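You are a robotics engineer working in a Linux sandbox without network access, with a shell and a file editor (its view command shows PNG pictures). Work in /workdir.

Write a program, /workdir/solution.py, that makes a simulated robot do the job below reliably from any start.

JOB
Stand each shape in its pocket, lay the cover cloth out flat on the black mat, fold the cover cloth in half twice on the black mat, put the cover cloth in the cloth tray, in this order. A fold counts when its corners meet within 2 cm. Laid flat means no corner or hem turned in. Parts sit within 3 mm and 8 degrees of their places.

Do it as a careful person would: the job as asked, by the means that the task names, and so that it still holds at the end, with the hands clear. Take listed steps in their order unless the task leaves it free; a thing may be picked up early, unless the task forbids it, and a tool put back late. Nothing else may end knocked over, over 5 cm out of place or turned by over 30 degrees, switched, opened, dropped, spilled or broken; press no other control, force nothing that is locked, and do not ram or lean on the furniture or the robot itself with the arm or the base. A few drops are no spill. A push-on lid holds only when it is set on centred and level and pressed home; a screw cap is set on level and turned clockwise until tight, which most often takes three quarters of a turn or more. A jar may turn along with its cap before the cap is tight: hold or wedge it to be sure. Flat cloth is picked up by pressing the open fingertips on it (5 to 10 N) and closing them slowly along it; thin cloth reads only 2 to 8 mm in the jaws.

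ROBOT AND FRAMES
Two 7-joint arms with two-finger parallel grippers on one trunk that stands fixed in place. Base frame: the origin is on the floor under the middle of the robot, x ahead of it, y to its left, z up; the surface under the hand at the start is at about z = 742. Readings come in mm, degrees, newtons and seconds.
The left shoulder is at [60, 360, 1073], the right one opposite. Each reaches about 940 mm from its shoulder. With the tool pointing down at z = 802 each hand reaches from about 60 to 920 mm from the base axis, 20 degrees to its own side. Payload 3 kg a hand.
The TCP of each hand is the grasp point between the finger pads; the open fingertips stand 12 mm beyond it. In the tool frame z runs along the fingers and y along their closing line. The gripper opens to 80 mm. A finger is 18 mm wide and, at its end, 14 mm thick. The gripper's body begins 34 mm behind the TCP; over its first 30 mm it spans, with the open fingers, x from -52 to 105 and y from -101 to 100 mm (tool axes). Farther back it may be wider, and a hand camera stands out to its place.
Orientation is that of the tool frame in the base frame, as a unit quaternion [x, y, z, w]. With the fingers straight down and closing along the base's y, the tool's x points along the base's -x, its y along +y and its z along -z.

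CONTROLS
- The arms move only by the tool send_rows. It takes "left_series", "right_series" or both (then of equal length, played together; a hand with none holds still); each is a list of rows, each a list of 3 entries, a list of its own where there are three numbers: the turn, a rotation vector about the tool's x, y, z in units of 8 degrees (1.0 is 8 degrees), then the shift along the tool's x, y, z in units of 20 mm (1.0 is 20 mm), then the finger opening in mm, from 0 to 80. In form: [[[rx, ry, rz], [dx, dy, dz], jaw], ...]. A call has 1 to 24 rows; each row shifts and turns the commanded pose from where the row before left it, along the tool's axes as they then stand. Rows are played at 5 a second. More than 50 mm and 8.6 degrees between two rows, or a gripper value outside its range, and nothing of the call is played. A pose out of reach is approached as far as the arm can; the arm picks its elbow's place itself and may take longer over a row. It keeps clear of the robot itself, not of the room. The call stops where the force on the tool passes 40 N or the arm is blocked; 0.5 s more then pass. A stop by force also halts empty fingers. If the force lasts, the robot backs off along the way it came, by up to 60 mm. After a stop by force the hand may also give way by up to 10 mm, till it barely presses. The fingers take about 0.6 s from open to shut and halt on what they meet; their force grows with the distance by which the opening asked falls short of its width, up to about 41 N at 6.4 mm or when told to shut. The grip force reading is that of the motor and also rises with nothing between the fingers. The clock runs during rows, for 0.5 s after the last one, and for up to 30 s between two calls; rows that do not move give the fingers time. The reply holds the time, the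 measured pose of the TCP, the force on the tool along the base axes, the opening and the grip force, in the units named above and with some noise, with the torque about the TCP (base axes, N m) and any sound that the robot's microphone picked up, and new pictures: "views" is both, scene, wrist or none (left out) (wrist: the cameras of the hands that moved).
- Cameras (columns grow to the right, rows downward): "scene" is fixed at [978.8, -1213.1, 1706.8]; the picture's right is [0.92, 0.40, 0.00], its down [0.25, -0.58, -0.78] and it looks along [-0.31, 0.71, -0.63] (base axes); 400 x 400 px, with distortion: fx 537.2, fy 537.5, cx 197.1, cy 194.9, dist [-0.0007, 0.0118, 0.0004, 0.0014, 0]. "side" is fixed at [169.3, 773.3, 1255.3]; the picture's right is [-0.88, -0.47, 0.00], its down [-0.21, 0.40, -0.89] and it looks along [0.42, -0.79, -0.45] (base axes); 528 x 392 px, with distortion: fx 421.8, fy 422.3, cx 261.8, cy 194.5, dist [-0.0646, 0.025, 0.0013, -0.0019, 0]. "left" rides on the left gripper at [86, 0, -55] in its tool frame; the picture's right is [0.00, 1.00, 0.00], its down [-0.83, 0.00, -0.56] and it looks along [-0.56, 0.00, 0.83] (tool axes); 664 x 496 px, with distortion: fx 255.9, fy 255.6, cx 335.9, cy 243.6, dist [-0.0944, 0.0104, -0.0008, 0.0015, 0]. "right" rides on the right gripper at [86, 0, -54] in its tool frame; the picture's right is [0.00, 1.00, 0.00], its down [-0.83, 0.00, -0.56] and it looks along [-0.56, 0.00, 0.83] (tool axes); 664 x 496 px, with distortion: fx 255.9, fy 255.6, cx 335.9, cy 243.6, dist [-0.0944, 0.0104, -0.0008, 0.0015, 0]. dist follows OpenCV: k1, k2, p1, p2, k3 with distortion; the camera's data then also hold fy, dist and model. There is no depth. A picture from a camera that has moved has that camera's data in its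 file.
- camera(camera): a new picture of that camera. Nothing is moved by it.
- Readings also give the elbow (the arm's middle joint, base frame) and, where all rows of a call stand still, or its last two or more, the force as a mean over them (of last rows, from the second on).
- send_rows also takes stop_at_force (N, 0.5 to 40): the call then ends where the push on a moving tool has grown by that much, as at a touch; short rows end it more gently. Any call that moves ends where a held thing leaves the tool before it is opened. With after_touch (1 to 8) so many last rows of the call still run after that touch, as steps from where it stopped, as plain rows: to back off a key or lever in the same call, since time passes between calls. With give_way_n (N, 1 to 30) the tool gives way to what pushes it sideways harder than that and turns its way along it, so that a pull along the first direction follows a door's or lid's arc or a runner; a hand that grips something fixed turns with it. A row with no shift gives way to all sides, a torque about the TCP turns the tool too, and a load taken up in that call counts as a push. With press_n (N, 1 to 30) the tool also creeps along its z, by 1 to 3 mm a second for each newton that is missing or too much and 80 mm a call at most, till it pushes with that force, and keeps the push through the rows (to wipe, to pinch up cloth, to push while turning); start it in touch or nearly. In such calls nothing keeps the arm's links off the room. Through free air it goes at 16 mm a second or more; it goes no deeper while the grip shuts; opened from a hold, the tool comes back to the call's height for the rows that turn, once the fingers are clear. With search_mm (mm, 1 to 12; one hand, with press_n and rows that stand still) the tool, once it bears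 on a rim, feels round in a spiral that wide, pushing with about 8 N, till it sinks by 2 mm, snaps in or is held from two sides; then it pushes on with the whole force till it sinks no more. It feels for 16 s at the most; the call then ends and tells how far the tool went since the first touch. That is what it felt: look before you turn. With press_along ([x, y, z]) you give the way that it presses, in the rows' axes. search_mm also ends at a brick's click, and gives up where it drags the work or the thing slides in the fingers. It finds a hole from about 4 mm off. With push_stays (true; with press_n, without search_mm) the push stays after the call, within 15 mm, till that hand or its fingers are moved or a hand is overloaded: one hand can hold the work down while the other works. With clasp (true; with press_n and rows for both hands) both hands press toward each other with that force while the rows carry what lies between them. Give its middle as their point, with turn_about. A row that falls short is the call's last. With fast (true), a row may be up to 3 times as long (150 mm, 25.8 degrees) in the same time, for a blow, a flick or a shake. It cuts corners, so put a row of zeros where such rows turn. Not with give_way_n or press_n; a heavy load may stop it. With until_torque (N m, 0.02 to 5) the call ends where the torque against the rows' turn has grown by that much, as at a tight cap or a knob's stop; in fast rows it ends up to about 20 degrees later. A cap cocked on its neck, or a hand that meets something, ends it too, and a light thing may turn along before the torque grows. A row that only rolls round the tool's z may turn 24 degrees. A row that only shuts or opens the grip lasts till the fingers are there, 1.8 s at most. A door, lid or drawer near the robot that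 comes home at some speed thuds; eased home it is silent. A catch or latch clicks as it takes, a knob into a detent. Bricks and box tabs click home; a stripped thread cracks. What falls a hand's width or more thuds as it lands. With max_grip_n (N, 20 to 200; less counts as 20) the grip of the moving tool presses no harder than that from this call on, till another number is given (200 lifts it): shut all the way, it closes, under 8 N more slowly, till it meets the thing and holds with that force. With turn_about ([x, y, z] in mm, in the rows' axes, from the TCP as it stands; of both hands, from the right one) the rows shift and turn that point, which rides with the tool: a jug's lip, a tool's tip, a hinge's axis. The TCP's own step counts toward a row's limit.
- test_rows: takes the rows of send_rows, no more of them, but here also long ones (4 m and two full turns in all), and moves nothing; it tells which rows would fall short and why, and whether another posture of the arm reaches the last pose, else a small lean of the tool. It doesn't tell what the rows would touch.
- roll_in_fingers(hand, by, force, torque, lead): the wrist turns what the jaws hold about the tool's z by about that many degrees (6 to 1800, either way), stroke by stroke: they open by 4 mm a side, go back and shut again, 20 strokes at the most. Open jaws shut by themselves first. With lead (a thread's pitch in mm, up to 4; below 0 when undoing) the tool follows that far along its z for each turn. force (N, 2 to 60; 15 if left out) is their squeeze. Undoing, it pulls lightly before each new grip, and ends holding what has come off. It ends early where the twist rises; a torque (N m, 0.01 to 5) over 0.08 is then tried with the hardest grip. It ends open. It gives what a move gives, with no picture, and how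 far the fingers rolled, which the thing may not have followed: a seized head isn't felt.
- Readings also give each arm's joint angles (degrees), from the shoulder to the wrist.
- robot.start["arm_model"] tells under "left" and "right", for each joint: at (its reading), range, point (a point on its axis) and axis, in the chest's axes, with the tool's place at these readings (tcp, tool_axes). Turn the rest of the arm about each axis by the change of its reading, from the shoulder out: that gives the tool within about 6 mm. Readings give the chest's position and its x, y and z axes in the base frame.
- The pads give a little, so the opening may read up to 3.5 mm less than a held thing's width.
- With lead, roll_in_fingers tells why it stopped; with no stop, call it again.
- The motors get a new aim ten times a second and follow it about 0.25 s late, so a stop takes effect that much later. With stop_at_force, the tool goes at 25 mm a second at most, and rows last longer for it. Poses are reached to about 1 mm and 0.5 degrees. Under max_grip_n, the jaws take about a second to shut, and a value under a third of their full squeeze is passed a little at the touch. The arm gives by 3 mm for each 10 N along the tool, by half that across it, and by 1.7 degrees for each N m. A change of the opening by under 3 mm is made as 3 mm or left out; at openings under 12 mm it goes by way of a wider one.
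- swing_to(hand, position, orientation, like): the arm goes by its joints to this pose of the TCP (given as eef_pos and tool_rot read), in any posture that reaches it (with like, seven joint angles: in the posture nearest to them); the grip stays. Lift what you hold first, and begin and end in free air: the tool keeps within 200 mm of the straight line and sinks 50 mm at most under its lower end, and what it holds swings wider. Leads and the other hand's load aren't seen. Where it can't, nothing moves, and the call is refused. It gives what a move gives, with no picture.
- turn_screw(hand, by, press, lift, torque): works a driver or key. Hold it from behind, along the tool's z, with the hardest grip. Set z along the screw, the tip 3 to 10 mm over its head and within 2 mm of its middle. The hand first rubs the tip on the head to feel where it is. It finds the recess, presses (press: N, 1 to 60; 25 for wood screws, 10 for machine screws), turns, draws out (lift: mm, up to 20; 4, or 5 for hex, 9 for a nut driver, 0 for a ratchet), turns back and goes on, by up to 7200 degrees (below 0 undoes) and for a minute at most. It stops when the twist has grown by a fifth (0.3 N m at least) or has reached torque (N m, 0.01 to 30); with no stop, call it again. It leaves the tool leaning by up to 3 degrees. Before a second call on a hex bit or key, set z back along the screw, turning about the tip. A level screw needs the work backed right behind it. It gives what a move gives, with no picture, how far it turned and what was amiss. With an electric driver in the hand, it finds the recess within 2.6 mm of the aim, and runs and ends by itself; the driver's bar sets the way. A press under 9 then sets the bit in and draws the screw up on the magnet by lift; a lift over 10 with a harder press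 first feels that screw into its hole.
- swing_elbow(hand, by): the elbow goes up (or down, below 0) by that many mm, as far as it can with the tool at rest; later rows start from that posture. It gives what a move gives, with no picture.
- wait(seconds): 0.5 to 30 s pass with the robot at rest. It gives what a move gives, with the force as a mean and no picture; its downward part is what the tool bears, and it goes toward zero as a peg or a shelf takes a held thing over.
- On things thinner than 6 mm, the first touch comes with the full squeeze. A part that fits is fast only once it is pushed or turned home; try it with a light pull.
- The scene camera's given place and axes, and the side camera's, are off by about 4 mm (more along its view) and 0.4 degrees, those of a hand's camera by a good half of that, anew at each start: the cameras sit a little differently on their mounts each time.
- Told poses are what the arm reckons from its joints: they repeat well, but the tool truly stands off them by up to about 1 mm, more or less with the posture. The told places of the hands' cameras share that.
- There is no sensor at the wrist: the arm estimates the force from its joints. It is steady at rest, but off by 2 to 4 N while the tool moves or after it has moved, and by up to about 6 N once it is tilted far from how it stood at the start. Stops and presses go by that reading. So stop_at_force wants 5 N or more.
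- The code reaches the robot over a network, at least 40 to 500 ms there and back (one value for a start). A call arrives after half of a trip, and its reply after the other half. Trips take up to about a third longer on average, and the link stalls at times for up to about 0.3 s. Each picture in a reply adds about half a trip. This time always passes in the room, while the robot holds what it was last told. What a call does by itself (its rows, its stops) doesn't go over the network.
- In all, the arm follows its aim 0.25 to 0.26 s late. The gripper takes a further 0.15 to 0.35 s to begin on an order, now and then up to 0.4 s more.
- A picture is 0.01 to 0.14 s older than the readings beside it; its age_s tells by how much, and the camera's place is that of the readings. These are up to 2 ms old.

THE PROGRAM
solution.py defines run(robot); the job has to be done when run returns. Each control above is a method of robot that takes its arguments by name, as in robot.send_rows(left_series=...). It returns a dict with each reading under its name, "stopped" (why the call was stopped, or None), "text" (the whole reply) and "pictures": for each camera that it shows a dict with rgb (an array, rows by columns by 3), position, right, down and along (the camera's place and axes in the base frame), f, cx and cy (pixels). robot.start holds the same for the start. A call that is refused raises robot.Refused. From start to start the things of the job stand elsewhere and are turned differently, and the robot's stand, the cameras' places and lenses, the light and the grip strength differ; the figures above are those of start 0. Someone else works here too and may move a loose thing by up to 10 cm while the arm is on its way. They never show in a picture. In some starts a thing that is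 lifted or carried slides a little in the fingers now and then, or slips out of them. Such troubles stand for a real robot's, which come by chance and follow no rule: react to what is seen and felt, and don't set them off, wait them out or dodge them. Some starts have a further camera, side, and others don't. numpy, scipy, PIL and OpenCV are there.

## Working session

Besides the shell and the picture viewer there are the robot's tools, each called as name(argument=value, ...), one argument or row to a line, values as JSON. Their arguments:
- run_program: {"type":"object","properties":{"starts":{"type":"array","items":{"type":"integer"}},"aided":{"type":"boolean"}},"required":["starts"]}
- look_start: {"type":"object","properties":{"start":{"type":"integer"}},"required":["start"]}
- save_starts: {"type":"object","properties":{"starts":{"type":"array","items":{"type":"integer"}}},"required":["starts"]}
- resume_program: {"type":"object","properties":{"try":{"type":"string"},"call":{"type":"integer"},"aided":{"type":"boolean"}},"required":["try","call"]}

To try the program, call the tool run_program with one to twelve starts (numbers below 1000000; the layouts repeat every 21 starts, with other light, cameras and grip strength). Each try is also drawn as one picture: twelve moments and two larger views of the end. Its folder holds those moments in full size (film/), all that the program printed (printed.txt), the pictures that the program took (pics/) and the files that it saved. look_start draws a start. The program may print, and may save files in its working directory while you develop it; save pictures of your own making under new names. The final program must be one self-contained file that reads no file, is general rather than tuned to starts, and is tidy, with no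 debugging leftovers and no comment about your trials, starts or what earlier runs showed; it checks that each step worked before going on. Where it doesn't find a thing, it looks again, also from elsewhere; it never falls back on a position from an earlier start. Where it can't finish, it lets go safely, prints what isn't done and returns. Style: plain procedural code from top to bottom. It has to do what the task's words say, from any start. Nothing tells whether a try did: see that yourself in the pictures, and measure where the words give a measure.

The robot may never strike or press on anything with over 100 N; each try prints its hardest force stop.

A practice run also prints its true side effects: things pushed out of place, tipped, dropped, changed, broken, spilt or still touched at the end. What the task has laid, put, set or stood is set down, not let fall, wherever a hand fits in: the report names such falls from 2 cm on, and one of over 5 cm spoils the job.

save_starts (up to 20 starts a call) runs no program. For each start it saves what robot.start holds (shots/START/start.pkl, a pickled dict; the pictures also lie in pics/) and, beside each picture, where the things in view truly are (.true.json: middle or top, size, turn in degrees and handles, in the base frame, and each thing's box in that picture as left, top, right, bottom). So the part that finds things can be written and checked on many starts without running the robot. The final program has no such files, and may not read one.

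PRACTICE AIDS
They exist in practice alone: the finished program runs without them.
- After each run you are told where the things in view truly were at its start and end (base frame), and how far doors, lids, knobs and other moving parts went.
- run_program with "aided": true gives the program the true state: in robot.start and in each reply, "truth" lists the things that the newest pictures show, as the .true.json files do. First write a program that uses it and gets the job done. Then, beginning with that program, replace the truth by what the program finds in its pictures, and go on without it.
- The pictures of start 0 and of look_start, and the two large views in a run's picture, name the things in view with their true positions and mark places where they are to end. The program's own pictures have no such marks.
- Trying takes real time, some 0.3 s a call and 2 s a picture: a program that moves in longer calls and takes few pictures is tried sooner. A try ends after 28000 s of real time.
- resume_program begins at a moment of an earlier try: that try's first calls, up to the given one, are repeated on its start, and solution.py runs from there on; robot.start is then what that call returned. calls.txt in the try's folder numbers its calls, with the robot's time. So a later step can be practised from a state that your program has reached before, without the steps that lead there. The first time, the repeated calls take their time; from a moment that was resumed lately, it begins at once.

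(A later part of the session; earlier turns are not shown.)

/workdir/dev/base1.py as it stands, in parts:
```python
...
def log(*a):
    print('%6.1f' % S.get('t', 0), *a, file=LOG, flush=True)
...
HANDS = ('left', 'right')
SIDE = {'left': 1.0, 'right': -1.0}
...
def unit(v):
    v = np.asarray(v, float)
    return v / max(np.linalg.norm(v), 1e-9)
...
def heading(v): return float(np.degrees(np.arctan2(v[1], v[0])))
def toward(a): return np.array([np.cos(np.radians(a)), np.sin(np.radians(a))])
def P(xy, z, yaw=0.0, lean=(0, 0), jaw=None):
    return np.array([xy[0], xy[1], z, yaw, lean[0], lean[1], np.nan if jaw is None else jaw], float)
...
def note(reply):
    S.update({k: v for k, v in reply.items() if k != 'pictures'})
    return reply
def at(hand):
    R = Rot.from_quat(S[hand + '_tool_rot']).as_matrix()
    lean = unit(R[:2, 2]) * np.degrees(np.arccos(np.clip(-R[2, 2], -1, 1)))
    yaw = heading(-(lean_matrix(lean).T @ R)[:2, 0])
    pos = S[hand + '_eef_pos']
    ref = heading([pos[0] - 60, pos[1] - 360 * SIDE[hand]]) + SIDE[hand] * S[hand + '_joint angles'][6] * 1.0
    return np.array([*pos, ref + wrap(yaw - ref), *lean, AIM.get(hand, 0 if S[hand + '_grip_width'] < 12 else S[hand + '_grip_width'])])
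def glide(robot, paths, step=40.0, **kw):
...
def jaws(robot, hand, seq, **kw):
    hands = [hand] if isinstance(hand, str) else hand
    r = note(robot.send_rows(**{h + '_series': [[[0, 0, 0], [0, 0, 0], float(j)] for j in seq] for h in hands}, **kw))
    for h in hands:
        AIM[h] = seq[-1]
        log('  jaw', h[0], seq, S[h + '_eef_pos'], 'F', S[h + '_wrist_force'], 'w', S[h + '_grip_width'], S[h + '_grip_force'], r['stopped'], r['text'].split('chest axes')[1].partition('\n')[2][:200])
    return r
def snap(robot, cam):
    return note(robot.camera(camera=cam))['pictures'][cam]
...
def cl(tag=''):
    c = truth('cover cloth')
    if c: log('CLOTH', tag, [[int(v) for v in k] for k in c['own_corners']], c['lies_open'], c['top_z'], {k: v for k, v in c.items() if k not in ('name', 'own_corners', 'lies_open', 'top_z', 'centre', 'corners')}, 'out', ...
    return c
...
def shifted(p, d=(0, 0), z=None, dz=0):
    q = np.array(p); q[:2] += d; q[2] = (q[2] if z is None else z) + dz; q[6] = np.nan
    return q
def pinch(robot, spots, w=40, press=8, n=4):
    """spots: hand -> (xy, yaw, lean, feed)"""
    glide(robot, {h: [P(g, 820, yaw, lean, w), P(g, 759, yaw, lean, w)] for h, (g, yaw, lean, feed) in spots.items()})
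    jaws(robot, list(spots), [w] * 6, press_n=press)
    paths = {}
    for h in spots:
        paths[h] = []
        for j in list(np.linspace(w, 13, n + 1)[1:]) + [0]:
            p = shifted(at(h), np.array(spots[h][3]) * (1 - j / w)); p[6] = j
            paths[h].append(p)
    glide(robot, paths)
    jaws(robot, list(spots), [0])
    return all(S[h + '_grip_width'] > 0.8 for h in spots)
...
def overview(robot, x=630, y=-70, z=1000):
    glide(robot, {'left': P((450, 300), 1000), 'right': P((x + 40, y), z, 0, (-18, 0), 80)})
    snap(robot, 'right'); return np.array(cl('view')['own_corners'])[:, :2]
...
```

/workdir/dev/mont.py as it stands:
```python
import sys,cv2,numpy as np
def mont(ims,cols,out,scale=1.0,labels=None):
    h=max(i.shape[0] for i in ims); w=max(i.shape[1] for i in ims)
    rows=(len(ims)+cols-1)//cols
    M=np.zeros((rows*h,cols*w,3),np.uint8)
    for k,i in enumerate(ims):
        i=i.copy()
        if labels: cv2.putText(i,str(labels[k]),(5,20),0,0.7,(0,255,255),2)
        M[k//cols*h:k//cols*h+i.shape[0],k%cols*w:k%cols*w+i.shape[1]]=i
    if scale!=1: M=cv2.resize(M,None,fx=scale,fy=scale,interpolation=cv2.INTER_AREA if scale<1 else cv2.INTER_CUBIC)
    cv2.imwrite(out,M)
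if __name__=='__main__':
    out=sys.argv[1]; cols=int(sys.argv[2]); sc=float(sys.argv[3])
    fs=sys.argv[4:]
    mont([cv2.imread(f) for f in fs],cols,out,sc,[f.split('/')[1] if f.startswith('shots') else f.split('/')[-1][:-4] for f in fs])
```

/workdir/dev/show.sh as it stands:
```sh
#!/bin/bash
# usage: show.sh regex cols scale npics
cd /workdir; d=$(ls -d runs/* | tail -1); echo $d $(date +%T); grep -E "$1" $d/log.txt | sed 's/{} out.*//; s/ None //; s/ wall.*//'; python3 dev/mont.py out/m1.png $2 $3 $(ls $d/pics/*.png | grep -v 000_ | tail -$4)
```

View /workdir/out/m1.png

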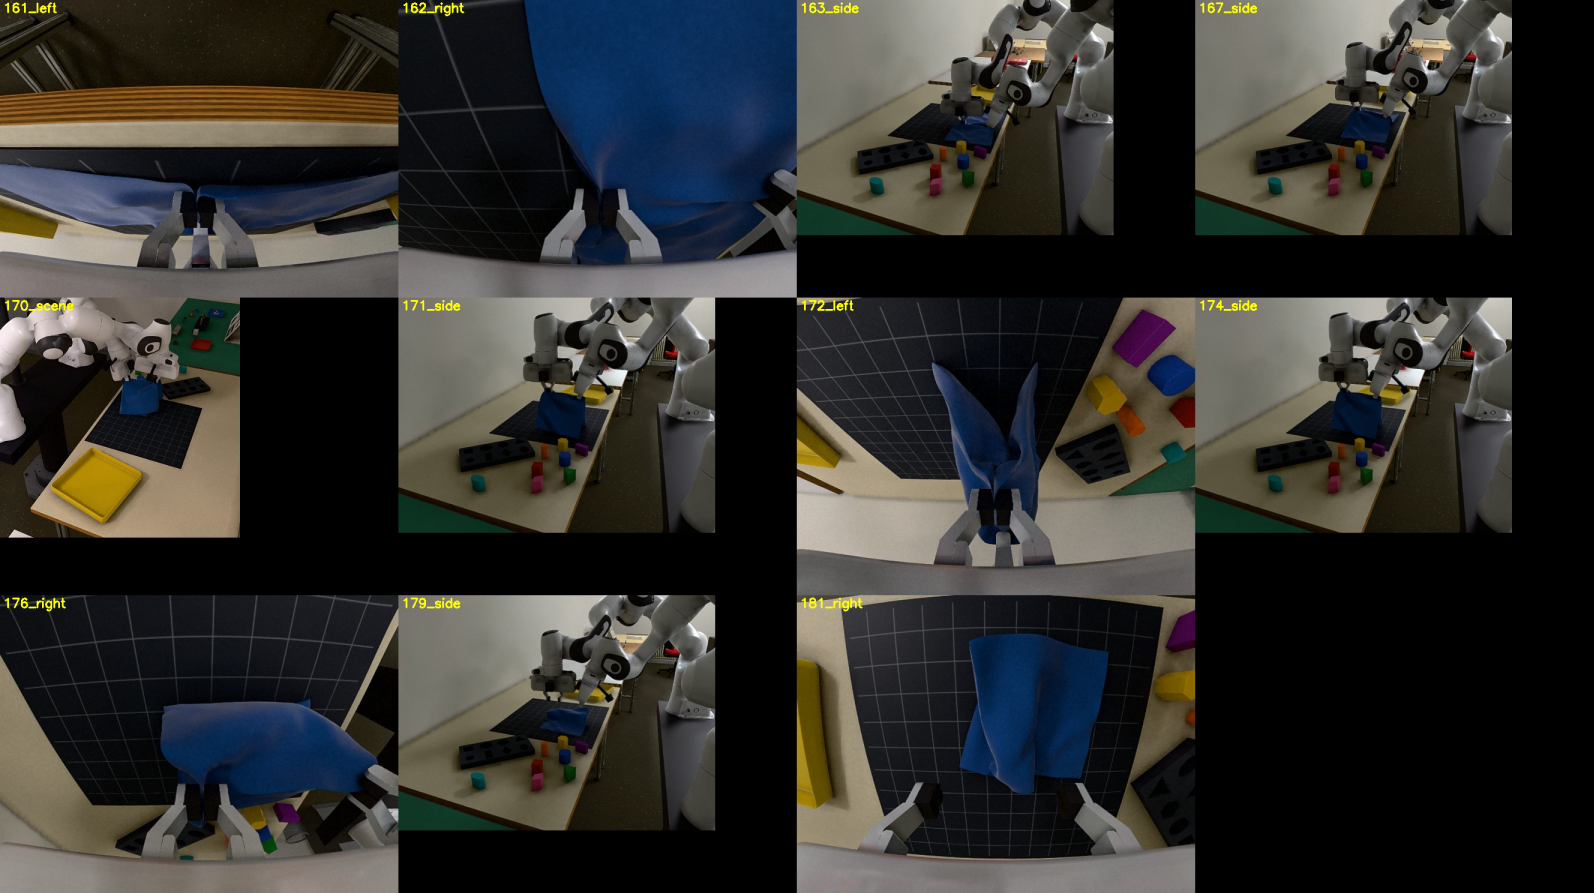

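```bash
cd /workdir && python3 - <<'E'
s=open('dev/base1.py').read()
s=s.replace("for j in list(np.linspace(w, 13, n + 1)[1:]) + [0]:","for j in np.linspace(w, 14, n + 1)[1:]:").replace("(1 - j / w)","(w - j) / (w - 14)")
open('dev/base1.py','w').write(s)
E
cat > dev/e12.py <<'E'
def run(robot):
    note(robot.start)
    cl('start')
    y = -69
    LL, LR = (18, 0), (-5, 0)
    glide(robot, {'right': P((640, y), 900, 180, LR)})
    glide(robot, {'left': P((440, y), 900, 0, LL)})
    pinch(robot, {'left': ((452, y), 0, LL, (0, 0)), 'right': ((608, y), 180, LR, (0, 0))}, w=70, n=8)
    for k in HANDS: snap(robot, k)
    snap(robot, 'side'); cl('pinched')
    glide(robot, {k: shifted(at(k), z=790) for k in HANDS}, step=20)
    snap(robot, 'right')
    gap = 156
    def both(y, z): return {'left': P((500, y), z, 0, LL), 'right': P((500 + gap, y), z, 180, LR)}
    def go(ws, **kw): glide(robot, {k: [both(*w)[k] for w in ws] for k in HANDS}, **kw)
    go([(y, 850), (60, 935)], step=20)
    robot.wait(seconds=1)
    snap(robot, 'side'); snap(robot, 'left'); snap(robot, 'right'); cl('hang')
    go([(40, 910), (-40, 870)], step=25)
    snap(robot, 'right'); cl('mid')
    go([(-160, 765)], step=25)
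    snap(robot, 'right'); cl('down')
    jaws(robot, HANDS, [30])
    snap(robot, 'right'); cl('open')
    glide(robot, {k: [shifted(at(k), (0, -45), dz=8), shifted(at(k), (0, -60), z=850)] for k in HANDS}, step=20)
    snap(robot, 'right')
    overview(robot, 560, -70, 880)
E
cat dev/base1.py dev/e12.py > solution.py
```

```text
(no output)
```

resume_program(
  try="016_start5",
  call=117,
  aided=true,
)

```text
start 5: the program ran to its end; ended at 238 s after 28 calls; force stops 0; side effects: none; picture: runs/022_start5/film.png
truly, at the start (base frame, mm): shape board middle [726.0, 286.0, 750.0], turned -138.0 degrees; square prism middle [538.0, 350.0, 762.0], turned 6.0 degrees; thick cylinder middle [480.0, 256.0, 758.0], turned -84.0 degrees; hexagonal prism middle [514.0, 175.0, 761.0], turned 121.0 degrees; triangular prism middle [444.0, 339.0, 760.0], turned -114.0 degrees; thin cylinder middle [558.0, 244.0, 765.0], turned 81.0 degrees; flat slab middle [442.0, 179.0, 758.0], turned -108.0 degrees; diamond prism middle [512.0, 408.0, 760.0], turned -23.0 degrees; oval prism middle [674.0, 461.0, 759.0], turned -97.0 degrees; cover cloth middle [652.0, -38.0, 763.0], its own corners [[544.0, 43.0, 750.0], [596.0, -104.0, 743.0], [652.0, -55.0, 793.0], [719.0, 68.0, 743.0]], 28% lying open; black mat top [630.0, -70.0, 742.0], turned -90.0 degrees; cloth tray top [572.0, -492.0, 744.0], turned -102.0 degrees; cloth tray middle [572.0, -492.0, 757.0], turned -102.0 degrees
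truly, at the end (base frame, mm): shape board middle [726.0, 286.0, 750.0], turned -138.0 degrees; square prism middle [538.0, 350.0, 762.0], turned 6.0 degrees; thick cylinder middle [480.0, 256.0, 758.0], turned -84.0 degrees; hexagonal prism middle [514.0, 175.0, 761.0], turned 121.0 degrees; triangular prism middle [444.0, 339.0, 760.0], turned -114.0 degrees; thin cylinder middle [558.0, 244.0, 765.0], turned 81.0 degrees; flat slab middle [442.0, 179.0, 758.0], turned -108.0 degrees; diamond prism middle [512.0, 408.0, 760.0], turned -23.0 degrees; oval prism middle [674.0, 461.0, 759.0], turned -97.0 degrees; cover cloth middle [580.0, -95.0, 745.0], its own corners [[650.0, 17.0, 751.0], [644.0, -41.0, 748.0], [677.0, -23.0, 748.0], [670.0, -6.0, 759.0]], 27% lying open; black mat top [630.0, -70.0, 742.0], turned -90.0 degrees; cloth tray top [572.0, -492.0, 744.0], turned -102.0 degrees; cloth tray middle [572.0, -492.0, 757.0], turned -102.0 degrees
```

```bash
cd /workdir && dev/show.sh "CLOTH|jaw|stopp" 4 0.6 12; tail -1 runs/022*/calls.txt
```

```text
runs/022_start5 10:22:56
 190.8 CLOTH start [[617, 121, 744], [584, -223, 743], [618, -256, 743], [623, 118, 745]] 0.5 757.0 
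 204.1   jaw l [70, 70, 70, 70, 70, 70] [452.8, -69.2, 758.4] F [-0.8, 1.6, 9.3] w 70.0 0.0
 204.1   jaw r [70, 70, 70, 70, 70, 70] [607.5, -69.9, 757.3] F [1.0, -0.9, 7.7] w 69.8 0.1
 215.9   jaw l [0] [453.6, -68.7, 758.5] F [0.3, -0.3, 8.8] w 4.5 6.1
 215.9   jaw r [0] [607.0, -69.7, 757.5] F [0.6, 1.3, 6.4] w 2.9 40.8
 215.9 CLOTH pinched [[619, 92, 745], [587, -191, 743], [622, -222, 743], [624, 86, 745]] 0.44 776.0 
 220.6 CLOTH hang [[645, 75, 743], [633, 65, 793], [666, 61, 769], [667, 90, 769]] 0.05 952.0 
 224.8 CLOTH mid [[646, 75, 746], [642, 13, 754], [671, 22, 749], [668, 58, 747]] 0.15 887.0 
 227.1 CLOTH down [[650, 17, 750], [644, -41, 748], [678, -24, 748], [670, -5, 759]] 0.24 784.0 
 228.5   jaw l [30] [500.0, -160.0, 764.9] F [0.2, 0.0, 0.2] w 30.4 0.0
 228.5   jaw r [30] [656.1, -159.6, 765.6] F [1.3, -0.6, 2.2] w 29.9 0.0
 228.5 CLOTH open [[650, 17, 750], [644, -40, 748], [677, -23, 748], [670, -5, 759]] 0.26 782.0 
 238.1 CLOTH view [[650, 17, 751], [644, -41, 748], [677, -23, 748], [670, -6, 759]] 0.27 760.0 
145 238.2 s camera
```

View /workdir/out/m1.png

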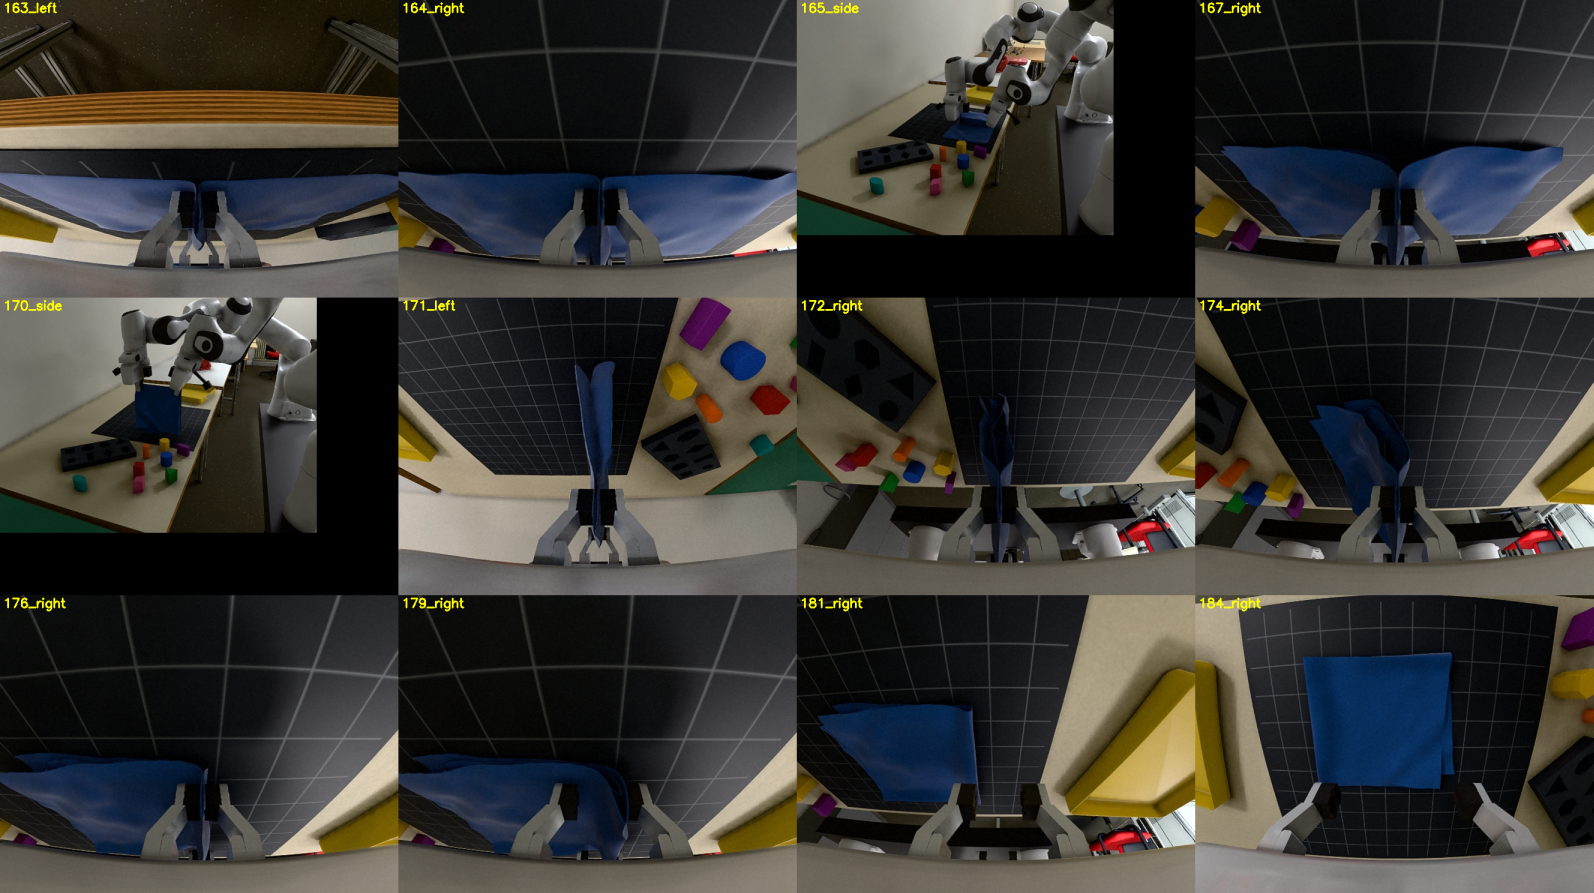

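```bash
cd /workdir && grep "mv" runs/022*/log.txt | sed 's/ wall.*//' | tail -16; python3 - <<'E'
import cv2,numpy as np,sys
sys.path.insert(0,'dev')
from mont import mont
d='runs/022_start5/pics/'
mont([np.clip(cv2.imread(d+f)[140:440,200:470]*2.0,0,255).astype(np.uint8) for f in ['164_right.png','167_right.png','172_right.png','174_right.png']],4,'out/m1.png',1.5)
E
```

```text
 202.3   mv l [452, -69, 759, 0, 18, 0, 70] err [-0.6, 0.3, -0.2, -0.1] F [1.0, -0.4, 2.7] w 70.0 0.1
 202.3   mv r [608, -69, 759, 180, -5, 0, 70] err [-0.9, -0.3, 0.7, 0.1] F [1.2, -0.1, 2.7] w 70.0 0.1
 210.3   mv l [453, -69, 758, 0, 18, 0, 14] err [0.8, -0.4, 0.4, -0.1] F [0.5, -1.9, 8.3] w 13.5 0.0
 210.3   mv r [608, -70, 757, 180, -5, 0, 14] err [-0.7, 0.4, 0.1, -0.0] F [1.6, 0.5, 6.2] w 13.7 0.0
 217.4   mv l [454, -69, 790, 0, 18, 0, 0] err [-0.9, 0.3, -3.8, -0.2] F [-0.3, 0.2, -1.1] w 4.3 5.6
 217.4   mv r [607, -70, 790, 180, -5, 0, 0] err [-0.4, -0.3, -2.7, 0.0] F [0.4, 0.5, 1.8] w 2.9 40.7
 220.6   mv l [500, 60, 935, 0, 18, 0, 0] err [0.2, -0.8, 0.3, -0.3] F [4.4, -1.2, -1.8] w 4.3 4.9
 220.6   mv r [656, 60, 935, 180, -5, 0, 0] err [1.0, 0.3, -0.1, -0.5] F [-3.1, 0.0, 0.9] w 2.9 40.9
 224.8   mv l [500, -40, 870, 0, 18, 0, 0] err [0.0, 0.2, 0.0, 0.2] F [3.0, -1.2, 0.0] w 4.3 5.1
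 224.8   mv r [656, -40, 870, 180, -5, 0, 0] err [0.3, -0.6, -0.4, 0.2] F [-2.0, 0.3, 2.8] w 2.9 40.6
 227.1   mv l [500, -160, 765, 0, 18, 0, 0] err [0.0, -0.2, -0.2, 0.3] F [1.5, -0.1, 0.3] w 4.3 5.4
 227.1   mv r [656, -160, 765, 180, -5, 0, 0] err [0.1, 0.3, 1.6, 0.2] F [0.1, 0.3, 4.0] w 2.9 40.8
 230.7   mv l [500, -220, 850, 0, 18, 0, 30] err [-0.1, 0.4, 0.3, -0.0] F [0.6, -0.2, -0.6] w 30.4 0.1
 230.7   mv r [656, -220, 850, 180, -5, 0, 30] err [-0.4, 0.2, -0.2, 0.0] F [0.9, 0.3, 0.4] w 29.9 0.0
 238.1   mv l [450, 300, 1000, 0, 0, 0, 30] err [0.4, -1.0, -0.3, -0.2] F [-0.2, -0.9, -1.1] w 30.4 0.1
 238.1   mv r [600, -70, 880, 0, -18, 0, 80] err [1.5, -0.1, 0.6, -0.2] F [-0.9, 0.0, 1.2] w 79.9 0.0
```

View /workdir/out/m1.png

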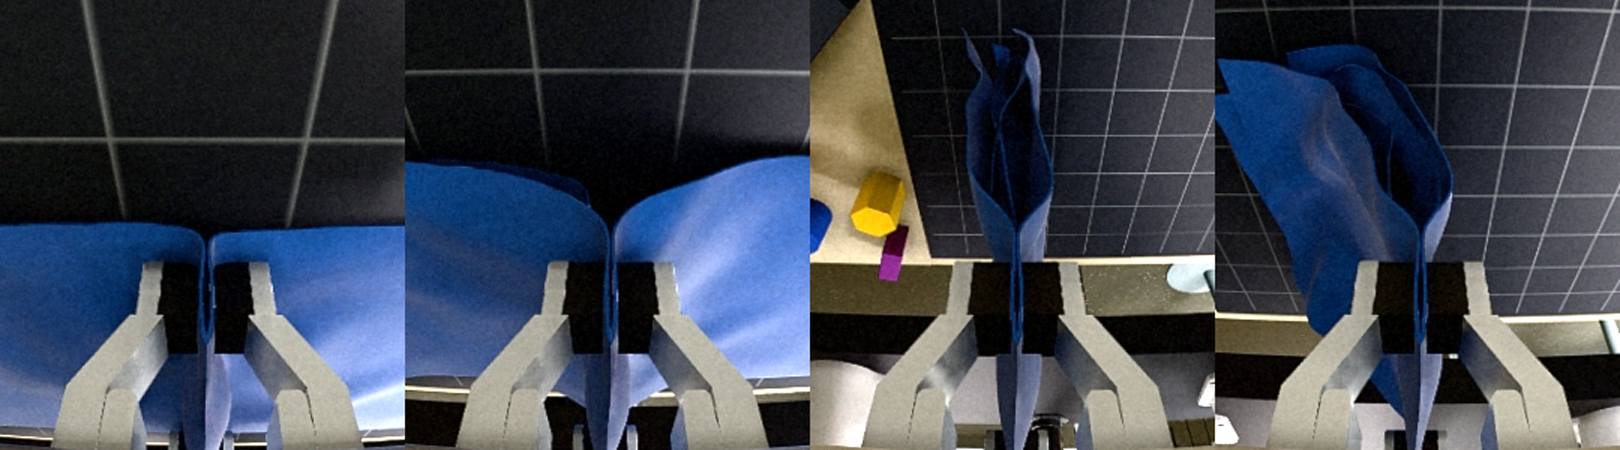

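```bash
cd /workdir && sed -i 's/def pinch(robot, spots, w=40, press=8, n=4):/def pinch(robot, spots, w=40, press=8, n=4, end=0):/; s/    jaws(robot, list(spots), \[0\])/    jaws(robot, list(spots), [end])/' dev/base1.py && sed -i 's/(452, y)/(445, y)/; s/(608, y)/(600, y)/; s/w=70, n=8)/w=70, n=6, end=2.5)/; s/gap = 156/gap = 153/' dev/e12.py && cat dev/base1.py dev/e12.py > solution.py
```

```text
(no output)
```

resume_program(
  try="016_start5",
  call=117,
  aided=true,
)

```text
start 5: the program ran to its end; ended at 231 s after 28 calls; force stops 0; side effects: none; picture: runs/023_start5/film.png
truly, at the start (base frame, mm): shape board middle [726.0, 286.0, 750.0], turned -138.0 degrees; square prism middle [538.0, 350.0, 762.0], turned 6.0 degrees; thick cylinder middle [480.0, 256.0, 758.0], turned -84.0 degrees; hexagonal prism middle [514.0, 175.0, 761.0], turned 121.0 degrees; triangular prism middle [444.0, 339.0, 760.0], turned -114.0 degrees; thin cylinder middle [558.0, 244.0, 765.0], turned 81.0 degrees; flat slab middle [442.0, 179.0, 758.0], turned -108.0 degrees; diamond prism middle [512.0, 408.0, 760.0], turned -23.0 degrees; oval prism middle [674.0, 461.0, 759.0], turned -97.0 degrees; cover cloth middle [652.0, -38.0, 763.0], its own corners [[544.0, 43.0, 750.0], [596.0, -104.0, 743.0], [652.0, -55.0, 793.0], [719.0, 68.0, 743.0]], 28% lying open; black mat top [630.0, -70.0, 742.0], turned -90.0 degrees; cloth tray top [572.0, -492.0, 744.0], turned -102.0 degrees; cloth tray middle [572.0, -492.0, 757.0], turned -102.0 degrees
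truly, at the end (base frame, mm): shape board middle [726.0, 286.0, 750.0], turned -138.0 degrees; square prism middle [538.0, 350.0, 762.0], turned 6.0 degrees; thick cylinder middle [480.0, 256.0, 758.0], turned -84.0 degrees; hexagonal prism middle [514.0, 175.0, 761.0], turned 121.0 degrees; triangular prism middle [444.0, 339.0, 760.0], turned -114.0 degrees; thin cylinder middle [558.0, 244.0, 765.0], turned 81.0 degrees; flat slab middle [442.0, 179.0, 758.0], turned -108.0 degrees; diamond prism middle [512.0, 408.0, 760.0], turned -23.0 degrees; oval prism middle [674.0, 461.0, 759.0], turned -97.0 degrees; cover cloth middle [585.0, -96.0, 745.0], its own corners [[651.0, 21.0, 748.0], [645.0, -42.0, 747.0], [681.0, -22.0, 748.0], [674.0, -6.0, 756.0]], 27% lying open; black mat top [630.0, -70.0, 742.0], turned -90.0 degrees; cloth tray top [572.0, -492.0, 744.0], turned -102.0 degrees; cloth tray middle [572.0, -492.0, 757.0], turned -102.0 degrees
```

```bash
cd /workdir && dev/show.sh "CLOTH|jaw|stopp|935" 4 0.6 8; tail -1 runs/023*/calls.txt
```

```text
runs/023_start5 10:26:46
 190.8 CLOTH start [[617, 121, 744], [584, -223, 743], [618, -256, 743], [623, 118, 745]] 0.5 757.0 
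 203.2   jaw l [70, 70, 70, 70, 70, 70] [445.4, -69.6, 758.1] F [-1.0, -0.7, 7.6] w 70.0 0.7
 203.2   jaw r [70, 70, 70, 70, 70, 70] [599.9, -69.3, 757.4] F [0.7, -1.3, 6.8] w 69.8 0.0
 208.1   jaw l [2.5] [446.5, -70.3, 758.3] F [0.4, -0.1, 7.6] w 2.7 33.9
 208.1   jaw r [2.5] [599.8, -68.7, 757.4] F [-0.2, -1.7, 6.3] w 2.7 32.5
 208.1 CLOTH pinched [[616, 96, 745], [586, -191, 743], [620, -223, 743], [623, 86, 746]] 0.43 776.0 
 213.2   mv l [500, 60, 935, 0, 18, 0, 2] err [0.2, -0.7, 0.7, 0.3] F [-0.1, -1.1, -0.8] w 2.5 33.9
 213.2   mv r [653, 60, 935, 180, -5, 0, 2] err [-0.8, -0.9, 0.8, -0.2] F [-1.0, 0.3, 2.8] w 2.7 32.6
 213.2 CLOTH hang [[646, 74, 743], [637, 60, 795], [671, 53, 769], [669, 86, 770]] 0.06 953.0 
 217.2 CLOTH mid [[645, 75, 747], [643, 10, 755], [677, 16, 749], [670, 54, 747]] 0.15 887.0 
 220.2 CLOTH down [[651, 21, 747], [645, -41, 747], [681, -22, 748], [674, -6, 756]] 0.24 783.0 
 221.6   jaw l [30] [499.2, -159.5, 765.7] F [-0.4, -0.5, -0.5] w 29.7 0.1
 221.6   jaw r [30] [652.8, -161.5, 765.1] F [1.2, 0.1, 0.6] w 29.9 0.1
 221.6 CLOTH open [[651, 21, 747], [645, -41, 747], [681, -22, 748], [674, -6, 756]] 0.26 777.0 
 230.4 CLOTH view [[651, 21, 748], [645, -42, 747], [681, -22, 748], [674, -6, 756]] 0.27 760.0 
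145 230.5 s camera
```

View /workdir/out/m1.png

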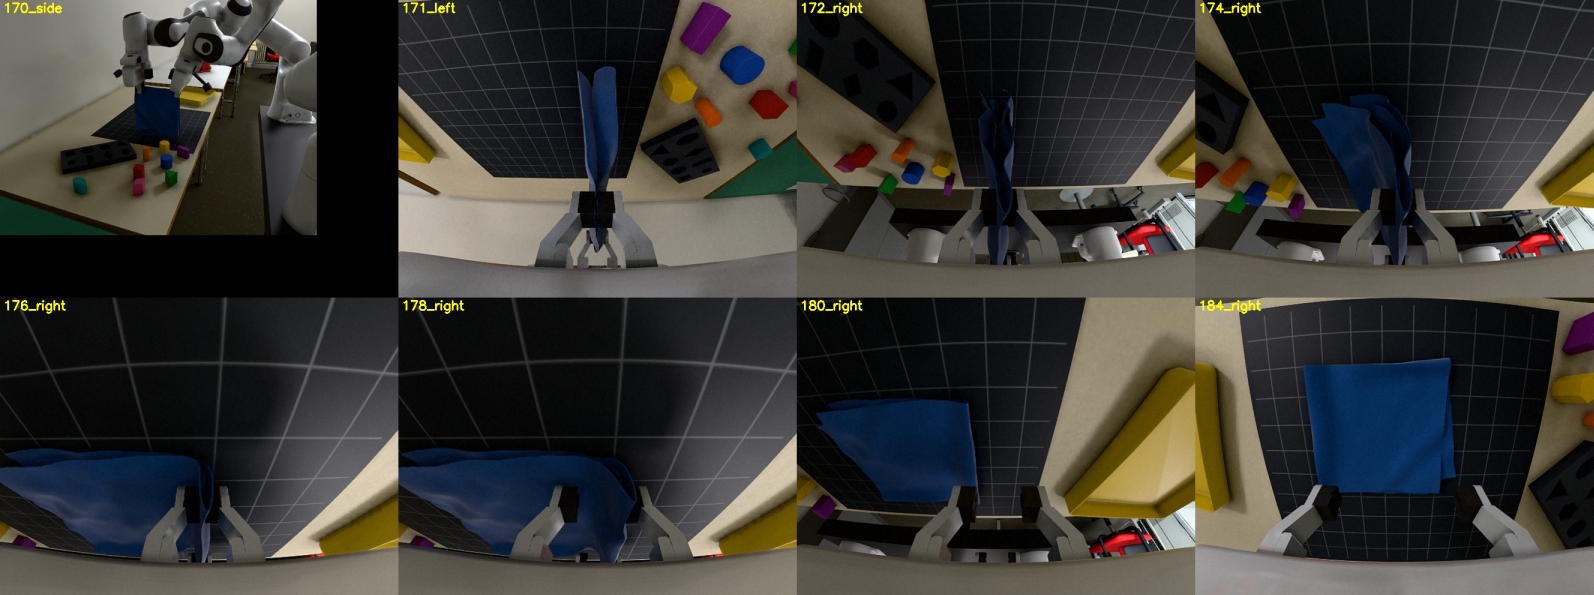

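```bash
cd /workdir && cat > dev/e11.py <<'E'
def fold1(robot, K, mat, step, fast):
    a = (K[0] + K[3]) / 2; b = (K[1] + K[2]) / 2; u = unit(b - a); h = heading(u)
    glide(robot, {'left': P(a, 900, h), 'right': P(b, 900, h + 180)})
    pinch(robot, {'left': (a + 10 * u, h, (0, 0), (0, 0)), 'right': (b - 10 * u, h + 180, (0, 0), (0, 0))})
    gap = np.linalg.norm(at('left')[:2] - at('right')[:2]) + 2
    def both(x, z, lean=0): return {k: P((x, mat[1] + SIDE[k] * gap / 2), z, -90 * SIDE[k], (lean, 0)) for k in HANDS}
    def go(ws, **kw): glide(robot, {k: [both(*w)[k] for w in ws] for k in HANDS}, **kw)
    xe = mat[0] - 160
    go([(mat[0], 850), (xe + 150, 940)], step=20)
    robot.wait(seconds=1.5)
    snap(robot, 'right'); cl('hang')
    go([(xe + 300, 940), (xe + 125, 860), (xe, 766)], step=step, **({'fast': True} if fast else {}))
    snap(robot, 'right'); cl('down')
    jaws(robot, HANDS, [30])
    glide(robot, {k: [shifted(at(k), (-35, 0), dz=6), shifted(at(k), (-45, 0), z=850)] for k in HANDS}, step=20)
def run(robot):
    note(robot.start)
    log('CLOTH wall', time.time() % 1000)
    K = np.array(cl('start')['own_corners'])[:, :2].astype(float)
    K[1] = K[0] + K[2] - K[3]
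    fold1(robot, K, (630, -70), 49.5, False)
    overview(robot, 560, -70, 920)
    log('CLOTH wall', time.time() % 1000)
E
cat dev/base1.py dev/e11.py > solution.py
```

```text
(no output)
```

resume_program(
  try="010_start5",
  call=94,
  aided=true,
)

```text
start 5: the program ran to its end; ended at 183 s after 14 calls; force stops 0; side effects: none; picture: runs/024_start5/film.png
truly, at the start (base frame, mm): shape board middle [726.0, 286.0, 750.0], turned -138.0 degrees; square prism middle [538.0, 350.0, 762.0], turned 6.0 degrees; thick cylinder middle [480.0, 256.0, 758.0], turned -84.0 degrees; hexagonal prism middle [514.0, 175.0, 761.0], turned 121.0 degrees; triangular prism middle [444.0, 339.0, 760.0], turned -114.0 degrees; thin cylinder middle [558.0, 244.0, 765.0], turned 81.0 degrees; flat slab middle [442.0, 179.0, 758.0], turned -108.0 degrees; diamond prism middle [512.0, 408.0, 760.0], turned -23.0 degrees; oval prism middle [674.0, 461.0, 759.0], turned -97.0 degrees; cover cloth middle [652.0, -38.0, 763.0], its own corners [[544.0, 43.0, 750.0], [596.0, -104.0, 743.0], [652.0, -55.0, 793.0], [719.0, 68.0, 743.0]], 28% lying open; black mat top [630.0, -70.0, 742.0], turned -90.0 degrees; cloth tray top [572.0, -492.0, 744.0], turned -102.0 degrees; cloth tray middle [572.0, -492.0, 757.0], turned -102.0 degrees
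truly, at the end (base frame, mm): shape board middle [726.0, 286.0, 750.0], turned -138.0 degrees; square prism middle [538.0, 350.0, 762.0], turned 6.0 degrees; thick cylinder middle [480.0, 256.0, 758.0], turned -84.0 degrees; hexagonal prism middle [514.0, 175.0, 761.0], turned 121.0 degrees; triangular prism middle [444.0, 339.0, 760.0], turned -114.0 degrees; thin cylinder middle [558.0, 244.0, 765.0], turned 81.0 degrees; flat slab middle [442.0, 179.0, 758.0], turned -108.0 degrees; diamond prism middle [512.0, 408.0, 760.0], turned -23.0 degrees; oval prism middle [674.0, 461.0, 759.0], turned -97.0 degrees; cover cloth middle [549.0, -70.0, 744.0], its own corners [[634.0, 120.0, 744.0], [635.0, -254.0, 743.0], [637.0, -258.0, 743.0], [640.0, 117.0, 744.0]], 50% lying open; black mat top [630.0, -70.0, 742.0], turned -90.0 degrees; cloth tray top [572.0, -492.0, 744.0], turned -102.0 degrees
```

resume_program(
  try="010_start5",
  call=94,
  aided=true,
)

```text
start 5: the program ran to its end; ended at 182 s after 14 calls; force stops 0; side effects: none; picture: runs/025_start5/film.png
truly, at the start (base frame, mm): shape board middle [726.0, 286.0, 750.0], turned -138.0 degrees; square prism middle [538.0, 350.0, 762.0], turned 6.0 degrees; thick cylinder middle [480.0, 256.0, 758.0], turned -84.0 degrees; hexagonal prism middle [514.0, 175.0, 761.0], turned 121.0 degrees; triangular prism middle [444.0, 339.0, 760.0], turned -114.0 degrees; thin cylinder middle [558.0, 244.0, 765.0], turned 81.0 degrees; flat slab middle [442.0, 179.0, 758.0], turned -108.0 degrees; diamond prism middle [512.0, 408.0, 760.0], turned -23.0 degrees; oval prism middle [674.0, 461.0, 759.0], turned -97.0 degrees; cover cloth middle [652.0, -38.0, 763.0], its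 own corners [[544.0, 43.0, 750.0], [596.0, -104.0, 743.0], [652.0, -55.0, 793.0], [719.0, 68.0, 743.0]], 28% lying open; black mat top [630.0, -70.0, 742.0], turned -90.0 degrees; cloth tray top [572.0, -492.0, 744.0], turned -102.0 degrees; cloth tray middle [572.0, -492.0, 757.0], turned -102.0 degrees
truly, at the end (base frame, mm): shape board middle [726.0, 286.0, 750.0], turned -138.0 degrees; square prism middle [538.0, 350.0, 762.0], turned 6.0 degrees; thick cylinder middle [480.0, 256.0, 758.0], turned -84.0 degrees; hexagonal prism middle [514.0, 175.0, 761.0], turned 121.0 degrees; triangular prism middle [444.0, 339.0, 760.0], turned -114.0 degrees; thin cylinder middle [558.0, 244.0, 765.0], turned 81.0 degrees; flat slab middle [442.0, 179.0, 758.0], turned -108.0 degrees; diamond prism middle [512.0, 408.0, 760.0], turned -23.0 degrees; oval prism middle [674.0, 461.0, 759.0], turned -97.0 degrees; cover cloth middle [549.0, -70.0, 744.0], its own corners [[634.0, 120.0, 744.0], [635.0, -254.0, 743.0], [638.0, -257.0, 743.0], [640.0, 117.0, 745.0]], 50% lying open; black mat top [630.0, -70.0, 742.0], turned -90.0 degrees; cloth tray top [572.0, -492.0, 744.0], turned -102.0 degrees
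```

```bash
cd /workdir && for d in runs/024* runs/025*; do grep -E "CLOTH|940" $d/log.txt | sed 's/{} out.*//'; done; python3 dev/mont.py out/m1.png 3 0.6 $(ls runs/024*/pics/*.png | tail -3) $(ls runs/025*/pics/*.png | tail -3)
```

```text
 155.3 CLOTH wall 62.462026596069336
 155.3 CLOTH start [[425, 93, 743], [450, -268, 765], [817, -259, 743], [798, 116, 743]] 0.99 765.0 
 170.2   mv l [620, 108, 940, -90, 0, 0, 0] err [0.2, 2.2, -4.0, 0.1] F [1.0, -1.0, -0.6] w 2.0 40.8 wall 43
 170.2   mv r [620, -248, 940, 90, 0, 0, 0] err [0.2, 0.3, -3.4, -0.2] F [0.4, -1.4, 1.0] w 2.0 41.9 wall 43
 170.2 CLOTH hang [[619, 120, 752], [598, -240, 755], [609, -251, 755], [632, 116, 753]] 0.06 939.0 
 175.7 CLOTH down [[634, 120, 744], [634, -254, 743], [637, -258, 743], [640, 117, 744]] 0.49 768.0 
 182.5 CLOTH view [[634, 120, 744], [635, -254, 743], [637, -258, 743], [640, 117, 744]] 0.5 758.0 
 182.5 CLOTH wall 146.0152473449707
 155.3 CLOTH wall 178.7758378982544
 155.3 CLOTH start [[425, 93, 743], [450, -268, 765], [817, -259, 743], [798, 116, 743]] 0.99 765.0 
 170.2   mv l [620, 108, 940, -90, 0, 0, 0] err [0.2, 2.2, -4.0, 0.1] F [1.0, -1.0, -0.6] w 2.0 40.8 wall 37
 170.2   mv r [620, -248, 940, 90, 0, 0, 0] err [0.2, 0.3, -3.4, -0.2] F [0.4, -1.4, 1.0] w 2.0 41.9 wall 37
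 170.2 CLOTH hang [[619, 120, 752], [598, -240, 755], [609, -251, 755], [632, 116, 753]] 0.06 939.0 
 175.5 CLOTH down [[634, 120, 744], [635, -254, 743], [638, -257, 743], [640, 117, 745]] 0.49 768.0 
 182.3 CLOTH view [[634, 120, 744], [635, -254, 743], [638, -257, 743], [640, 117, 745]] 0.5 758.0 
 182.3 CLOTH wall 256.90475845336914
```

View /workdir/out/m1.png

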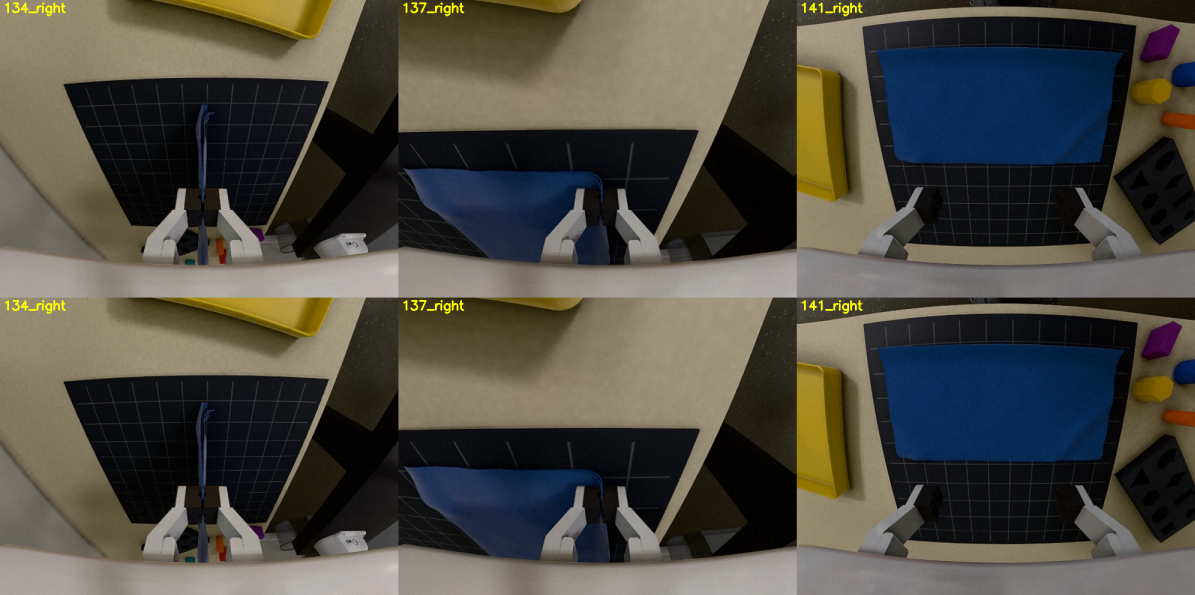

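```bash
cd /workdir && cat > dev/e12.py <<'E'
def run(robot):
    note(robot.start)
    cl('start')
    y = -69
    LL, LR = (18, 0), (-5, 0)
    glide(robot, {'right': P((660, y), 900, 180, LR)})
    glide(robot, {'left': P((450, y), 900, 0, LL)})
    pinch(robot, {'left': ((462, y), 0, LL, (0, 0)), 'right': ((620, y), 180, LR, (0, 0))}, w=70, n=6)
    snap(robot, 'right'); cl('pinched')
    gap = at('right')[0] - at('left')[0]
    tray = np.array([572, -492]); u = toward(-102); v = toward(-12)
    def both(s, z): return {'left': P(tray + u * s - v * gap / 2, z, -12, 18 * v), 'right': P(tray + u * s + v * gap / 2, z, 168, -5 * v)}
    def go(ws, **kw): glide(robot, {k: [both(*w)[k] for w in ws] for k in HANDS}, **kw)
    se = -285
    glide(robot, {k: shifted(at(k), z=850) for k in HANDS}, step=20)
    go([(se - 150, 928)], step=20)
    robot.wait(seconds=1.5)
    snap(robot, 'right'); cl('hang')
    go([(se - 298, 928), (se - 120, 850), (se, 768)], step=49.5)
    snap(robot, 'right'); cl('down')
    jaws(robot, HANDS, [30])
    glide(robot, {k: [shifted(at(k), 45 * u, dz=8), shifted(at(k), 50 * u, z=850)] for k in HANDS}, step=20)
    snap(robot, 'right')
    overview(robot, 620, -120, 880)
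E
cat dev/base1.py dev/e12.py > solution.py; tail -1 runs/025*/calls.txt
```

```text
108 182.4 s camera
```

resume_program(
  try="025_start5",
  call=108,
  aided=true,
)

```text
start 5: the program ran to its end; ended at 218 s after 19 calls; force stops 0; side effects: none; picture: runs/026_start5/film.png
truly, at the start (base frame, mm): shape board middle [726.0, 286.0, 750.0], turned -138.0 degrees; square prism middle [538.0, 350.0, 762.0], turned 6.0 degrees; thick cylinder middle [480.0, 256.0, 758.0], turned -84.0 degrees; hexagonal prism middle [514.0, 175.0, 761.0], turned 121.0 degrees; triangular prism middle [444.0, 339.0, 760.0], turned -114.0 degrees; thin cylinder middle [558.0, 244.0, 765.0], turned 81.0 degrees; flat slab middle [442.0, 179.0, 758.0], turned -108.0 degrees; diamond prism middle [512.0, 408.0, 760.0], turned -23.0 degrees; oval prism middle [674.0, 461.0, 759.0], turned -97.0 degrees; cover cloth middle [652.0, -38.0, 763.0], its own corners [[544.0, 43.0, 750.0], [596.0, -104.0, 743.0], [652.0, -55.0, 793.0], [719.0, 68.0, 743.0]], 28% lying open; black mat top [630.0, -70.0, 742.0], turned -90.0 degrees; cloth tray top [572.0, -492.0, 744.0], turned -102.0 degrees; cloth tray middle [572.0, -492.0, 757.0], turned -102.0 degrees
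truly, at the end (base frame, mm): shape board middle [726.0, 286.0, 750.0], turned -138.0 degrees; square prism middle [538.0, 350.0, 762.0], turned 6.0 degrees; thick cylinder middle [480.0, 256.0, 758.0], turned -84.0 degrees; hexagonal prism middle [514.0, 175.0, 761.0], turned 121.0 degrees; triangular prism middle [444.0, 339.0, 760.0], turned -114.0 degrees; thin cylinder middle [558.0, 244.0, 765.0], turned 81.0 degrees; flat slab middle [442.0, 179.0, 758.0], turned -108.0 degrees; diamond prism middle [512.0, 408.0, 760.0], turned -23.0 degrees; oval prism middle [674.0, 461.0, 759.0], turned -97.0 degrees; cover cloth middle [686.0, 14.0, 759.0], its own corners [[749.0, -19.0, 743.0], [746.0, -4.0, 744.0], [749.0, -8.0, 744.0], [778.0, 42.0, 743.0]], 18% lying open; black mat top [630.0, -70.0, 742.0], turned -90.0 degrees; cloth tray top [572.0, -492.0, 744.0], turned -102.0 degrees; cloth tray middle [572.0, -492.0, 757.0], turned -102.0 degrees
```

```bash
cd /workdir && dev/show.sh "CLOTH|jaw|stopp|768" 3 0.6 5; tail -1 runs/026*/calls.txt
```

```text
runs/026_start5 10:35:43
 182.4 CLOTH start [[634, 120, 744], [635, -254, 743], [638, -257, 743], [640, 117, 745]] 0.5 758.0 
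 195.1   jaw l [70, 70, 70, 70, 70, 70] [463.3, -69.9, 758.2] F [-2.1, -0.8, 8.9] w 70.0 0.0
 195.1   jaw r [70, 70, 70, 70, 70, 70] [620.2, -68.6, 757.3] F [-1.8, -1.9, 8.2] w 69.8 0.1
 200.6   jaw l [0] [464.3, -70.1, 758.6] F [1.9, -0.9, 8.3] w 2.5 41.2
 200.6   jaw r [0] [619.7, -68.1, 757.4] F [-1.1, -0.2, 7.9] w 2.9 40.8
 200.6 CLOTH pinched [[632, 96, 745], [640, -221, 743], [642, -223, 743], [638, 87, 747]] 0.43 775.0 
 204.7 CLOTH hang [[754, -49, 743], [751, -72, 764], [749, -82, 761], [773, -49, 769]] 0.07 945.0 
 208.5   mv l [555, -197, 768, -12, 18, -4, 0] err [51.2, 243.2, 160.6, 0.0] F [0.6, -0.2, 0.9] w 2.3 40.9
 208.5   mv r [707, -229, 768, 168, -5, 1, 0] err [50.8, 239.2, 160.6, 0.1] F [2.0, 0.0, 2.6] w 2.7 41.3
 208.5 CLOTH down [[765, -22, 743], [769, 2, 764], [770, 1, 762], [789, 43, 768]] 0.06 946.0 
 209.9   jaw l [30] [606.7, 45.9, 928.5] F [0.5, -0.3, 0.9] w 30.4 0.1
 209.9   jaw r [30] [758.4, 9.5, 928.6] F [2.7, -0.3, 2.8] w 29.7 0.2
 217.6 CLOTH view [[749, -19, 743], [746, -4, 744], [749, -8, 744], [778, 42, 743]] 0.18 804.0 
127 217.8 s camera
```

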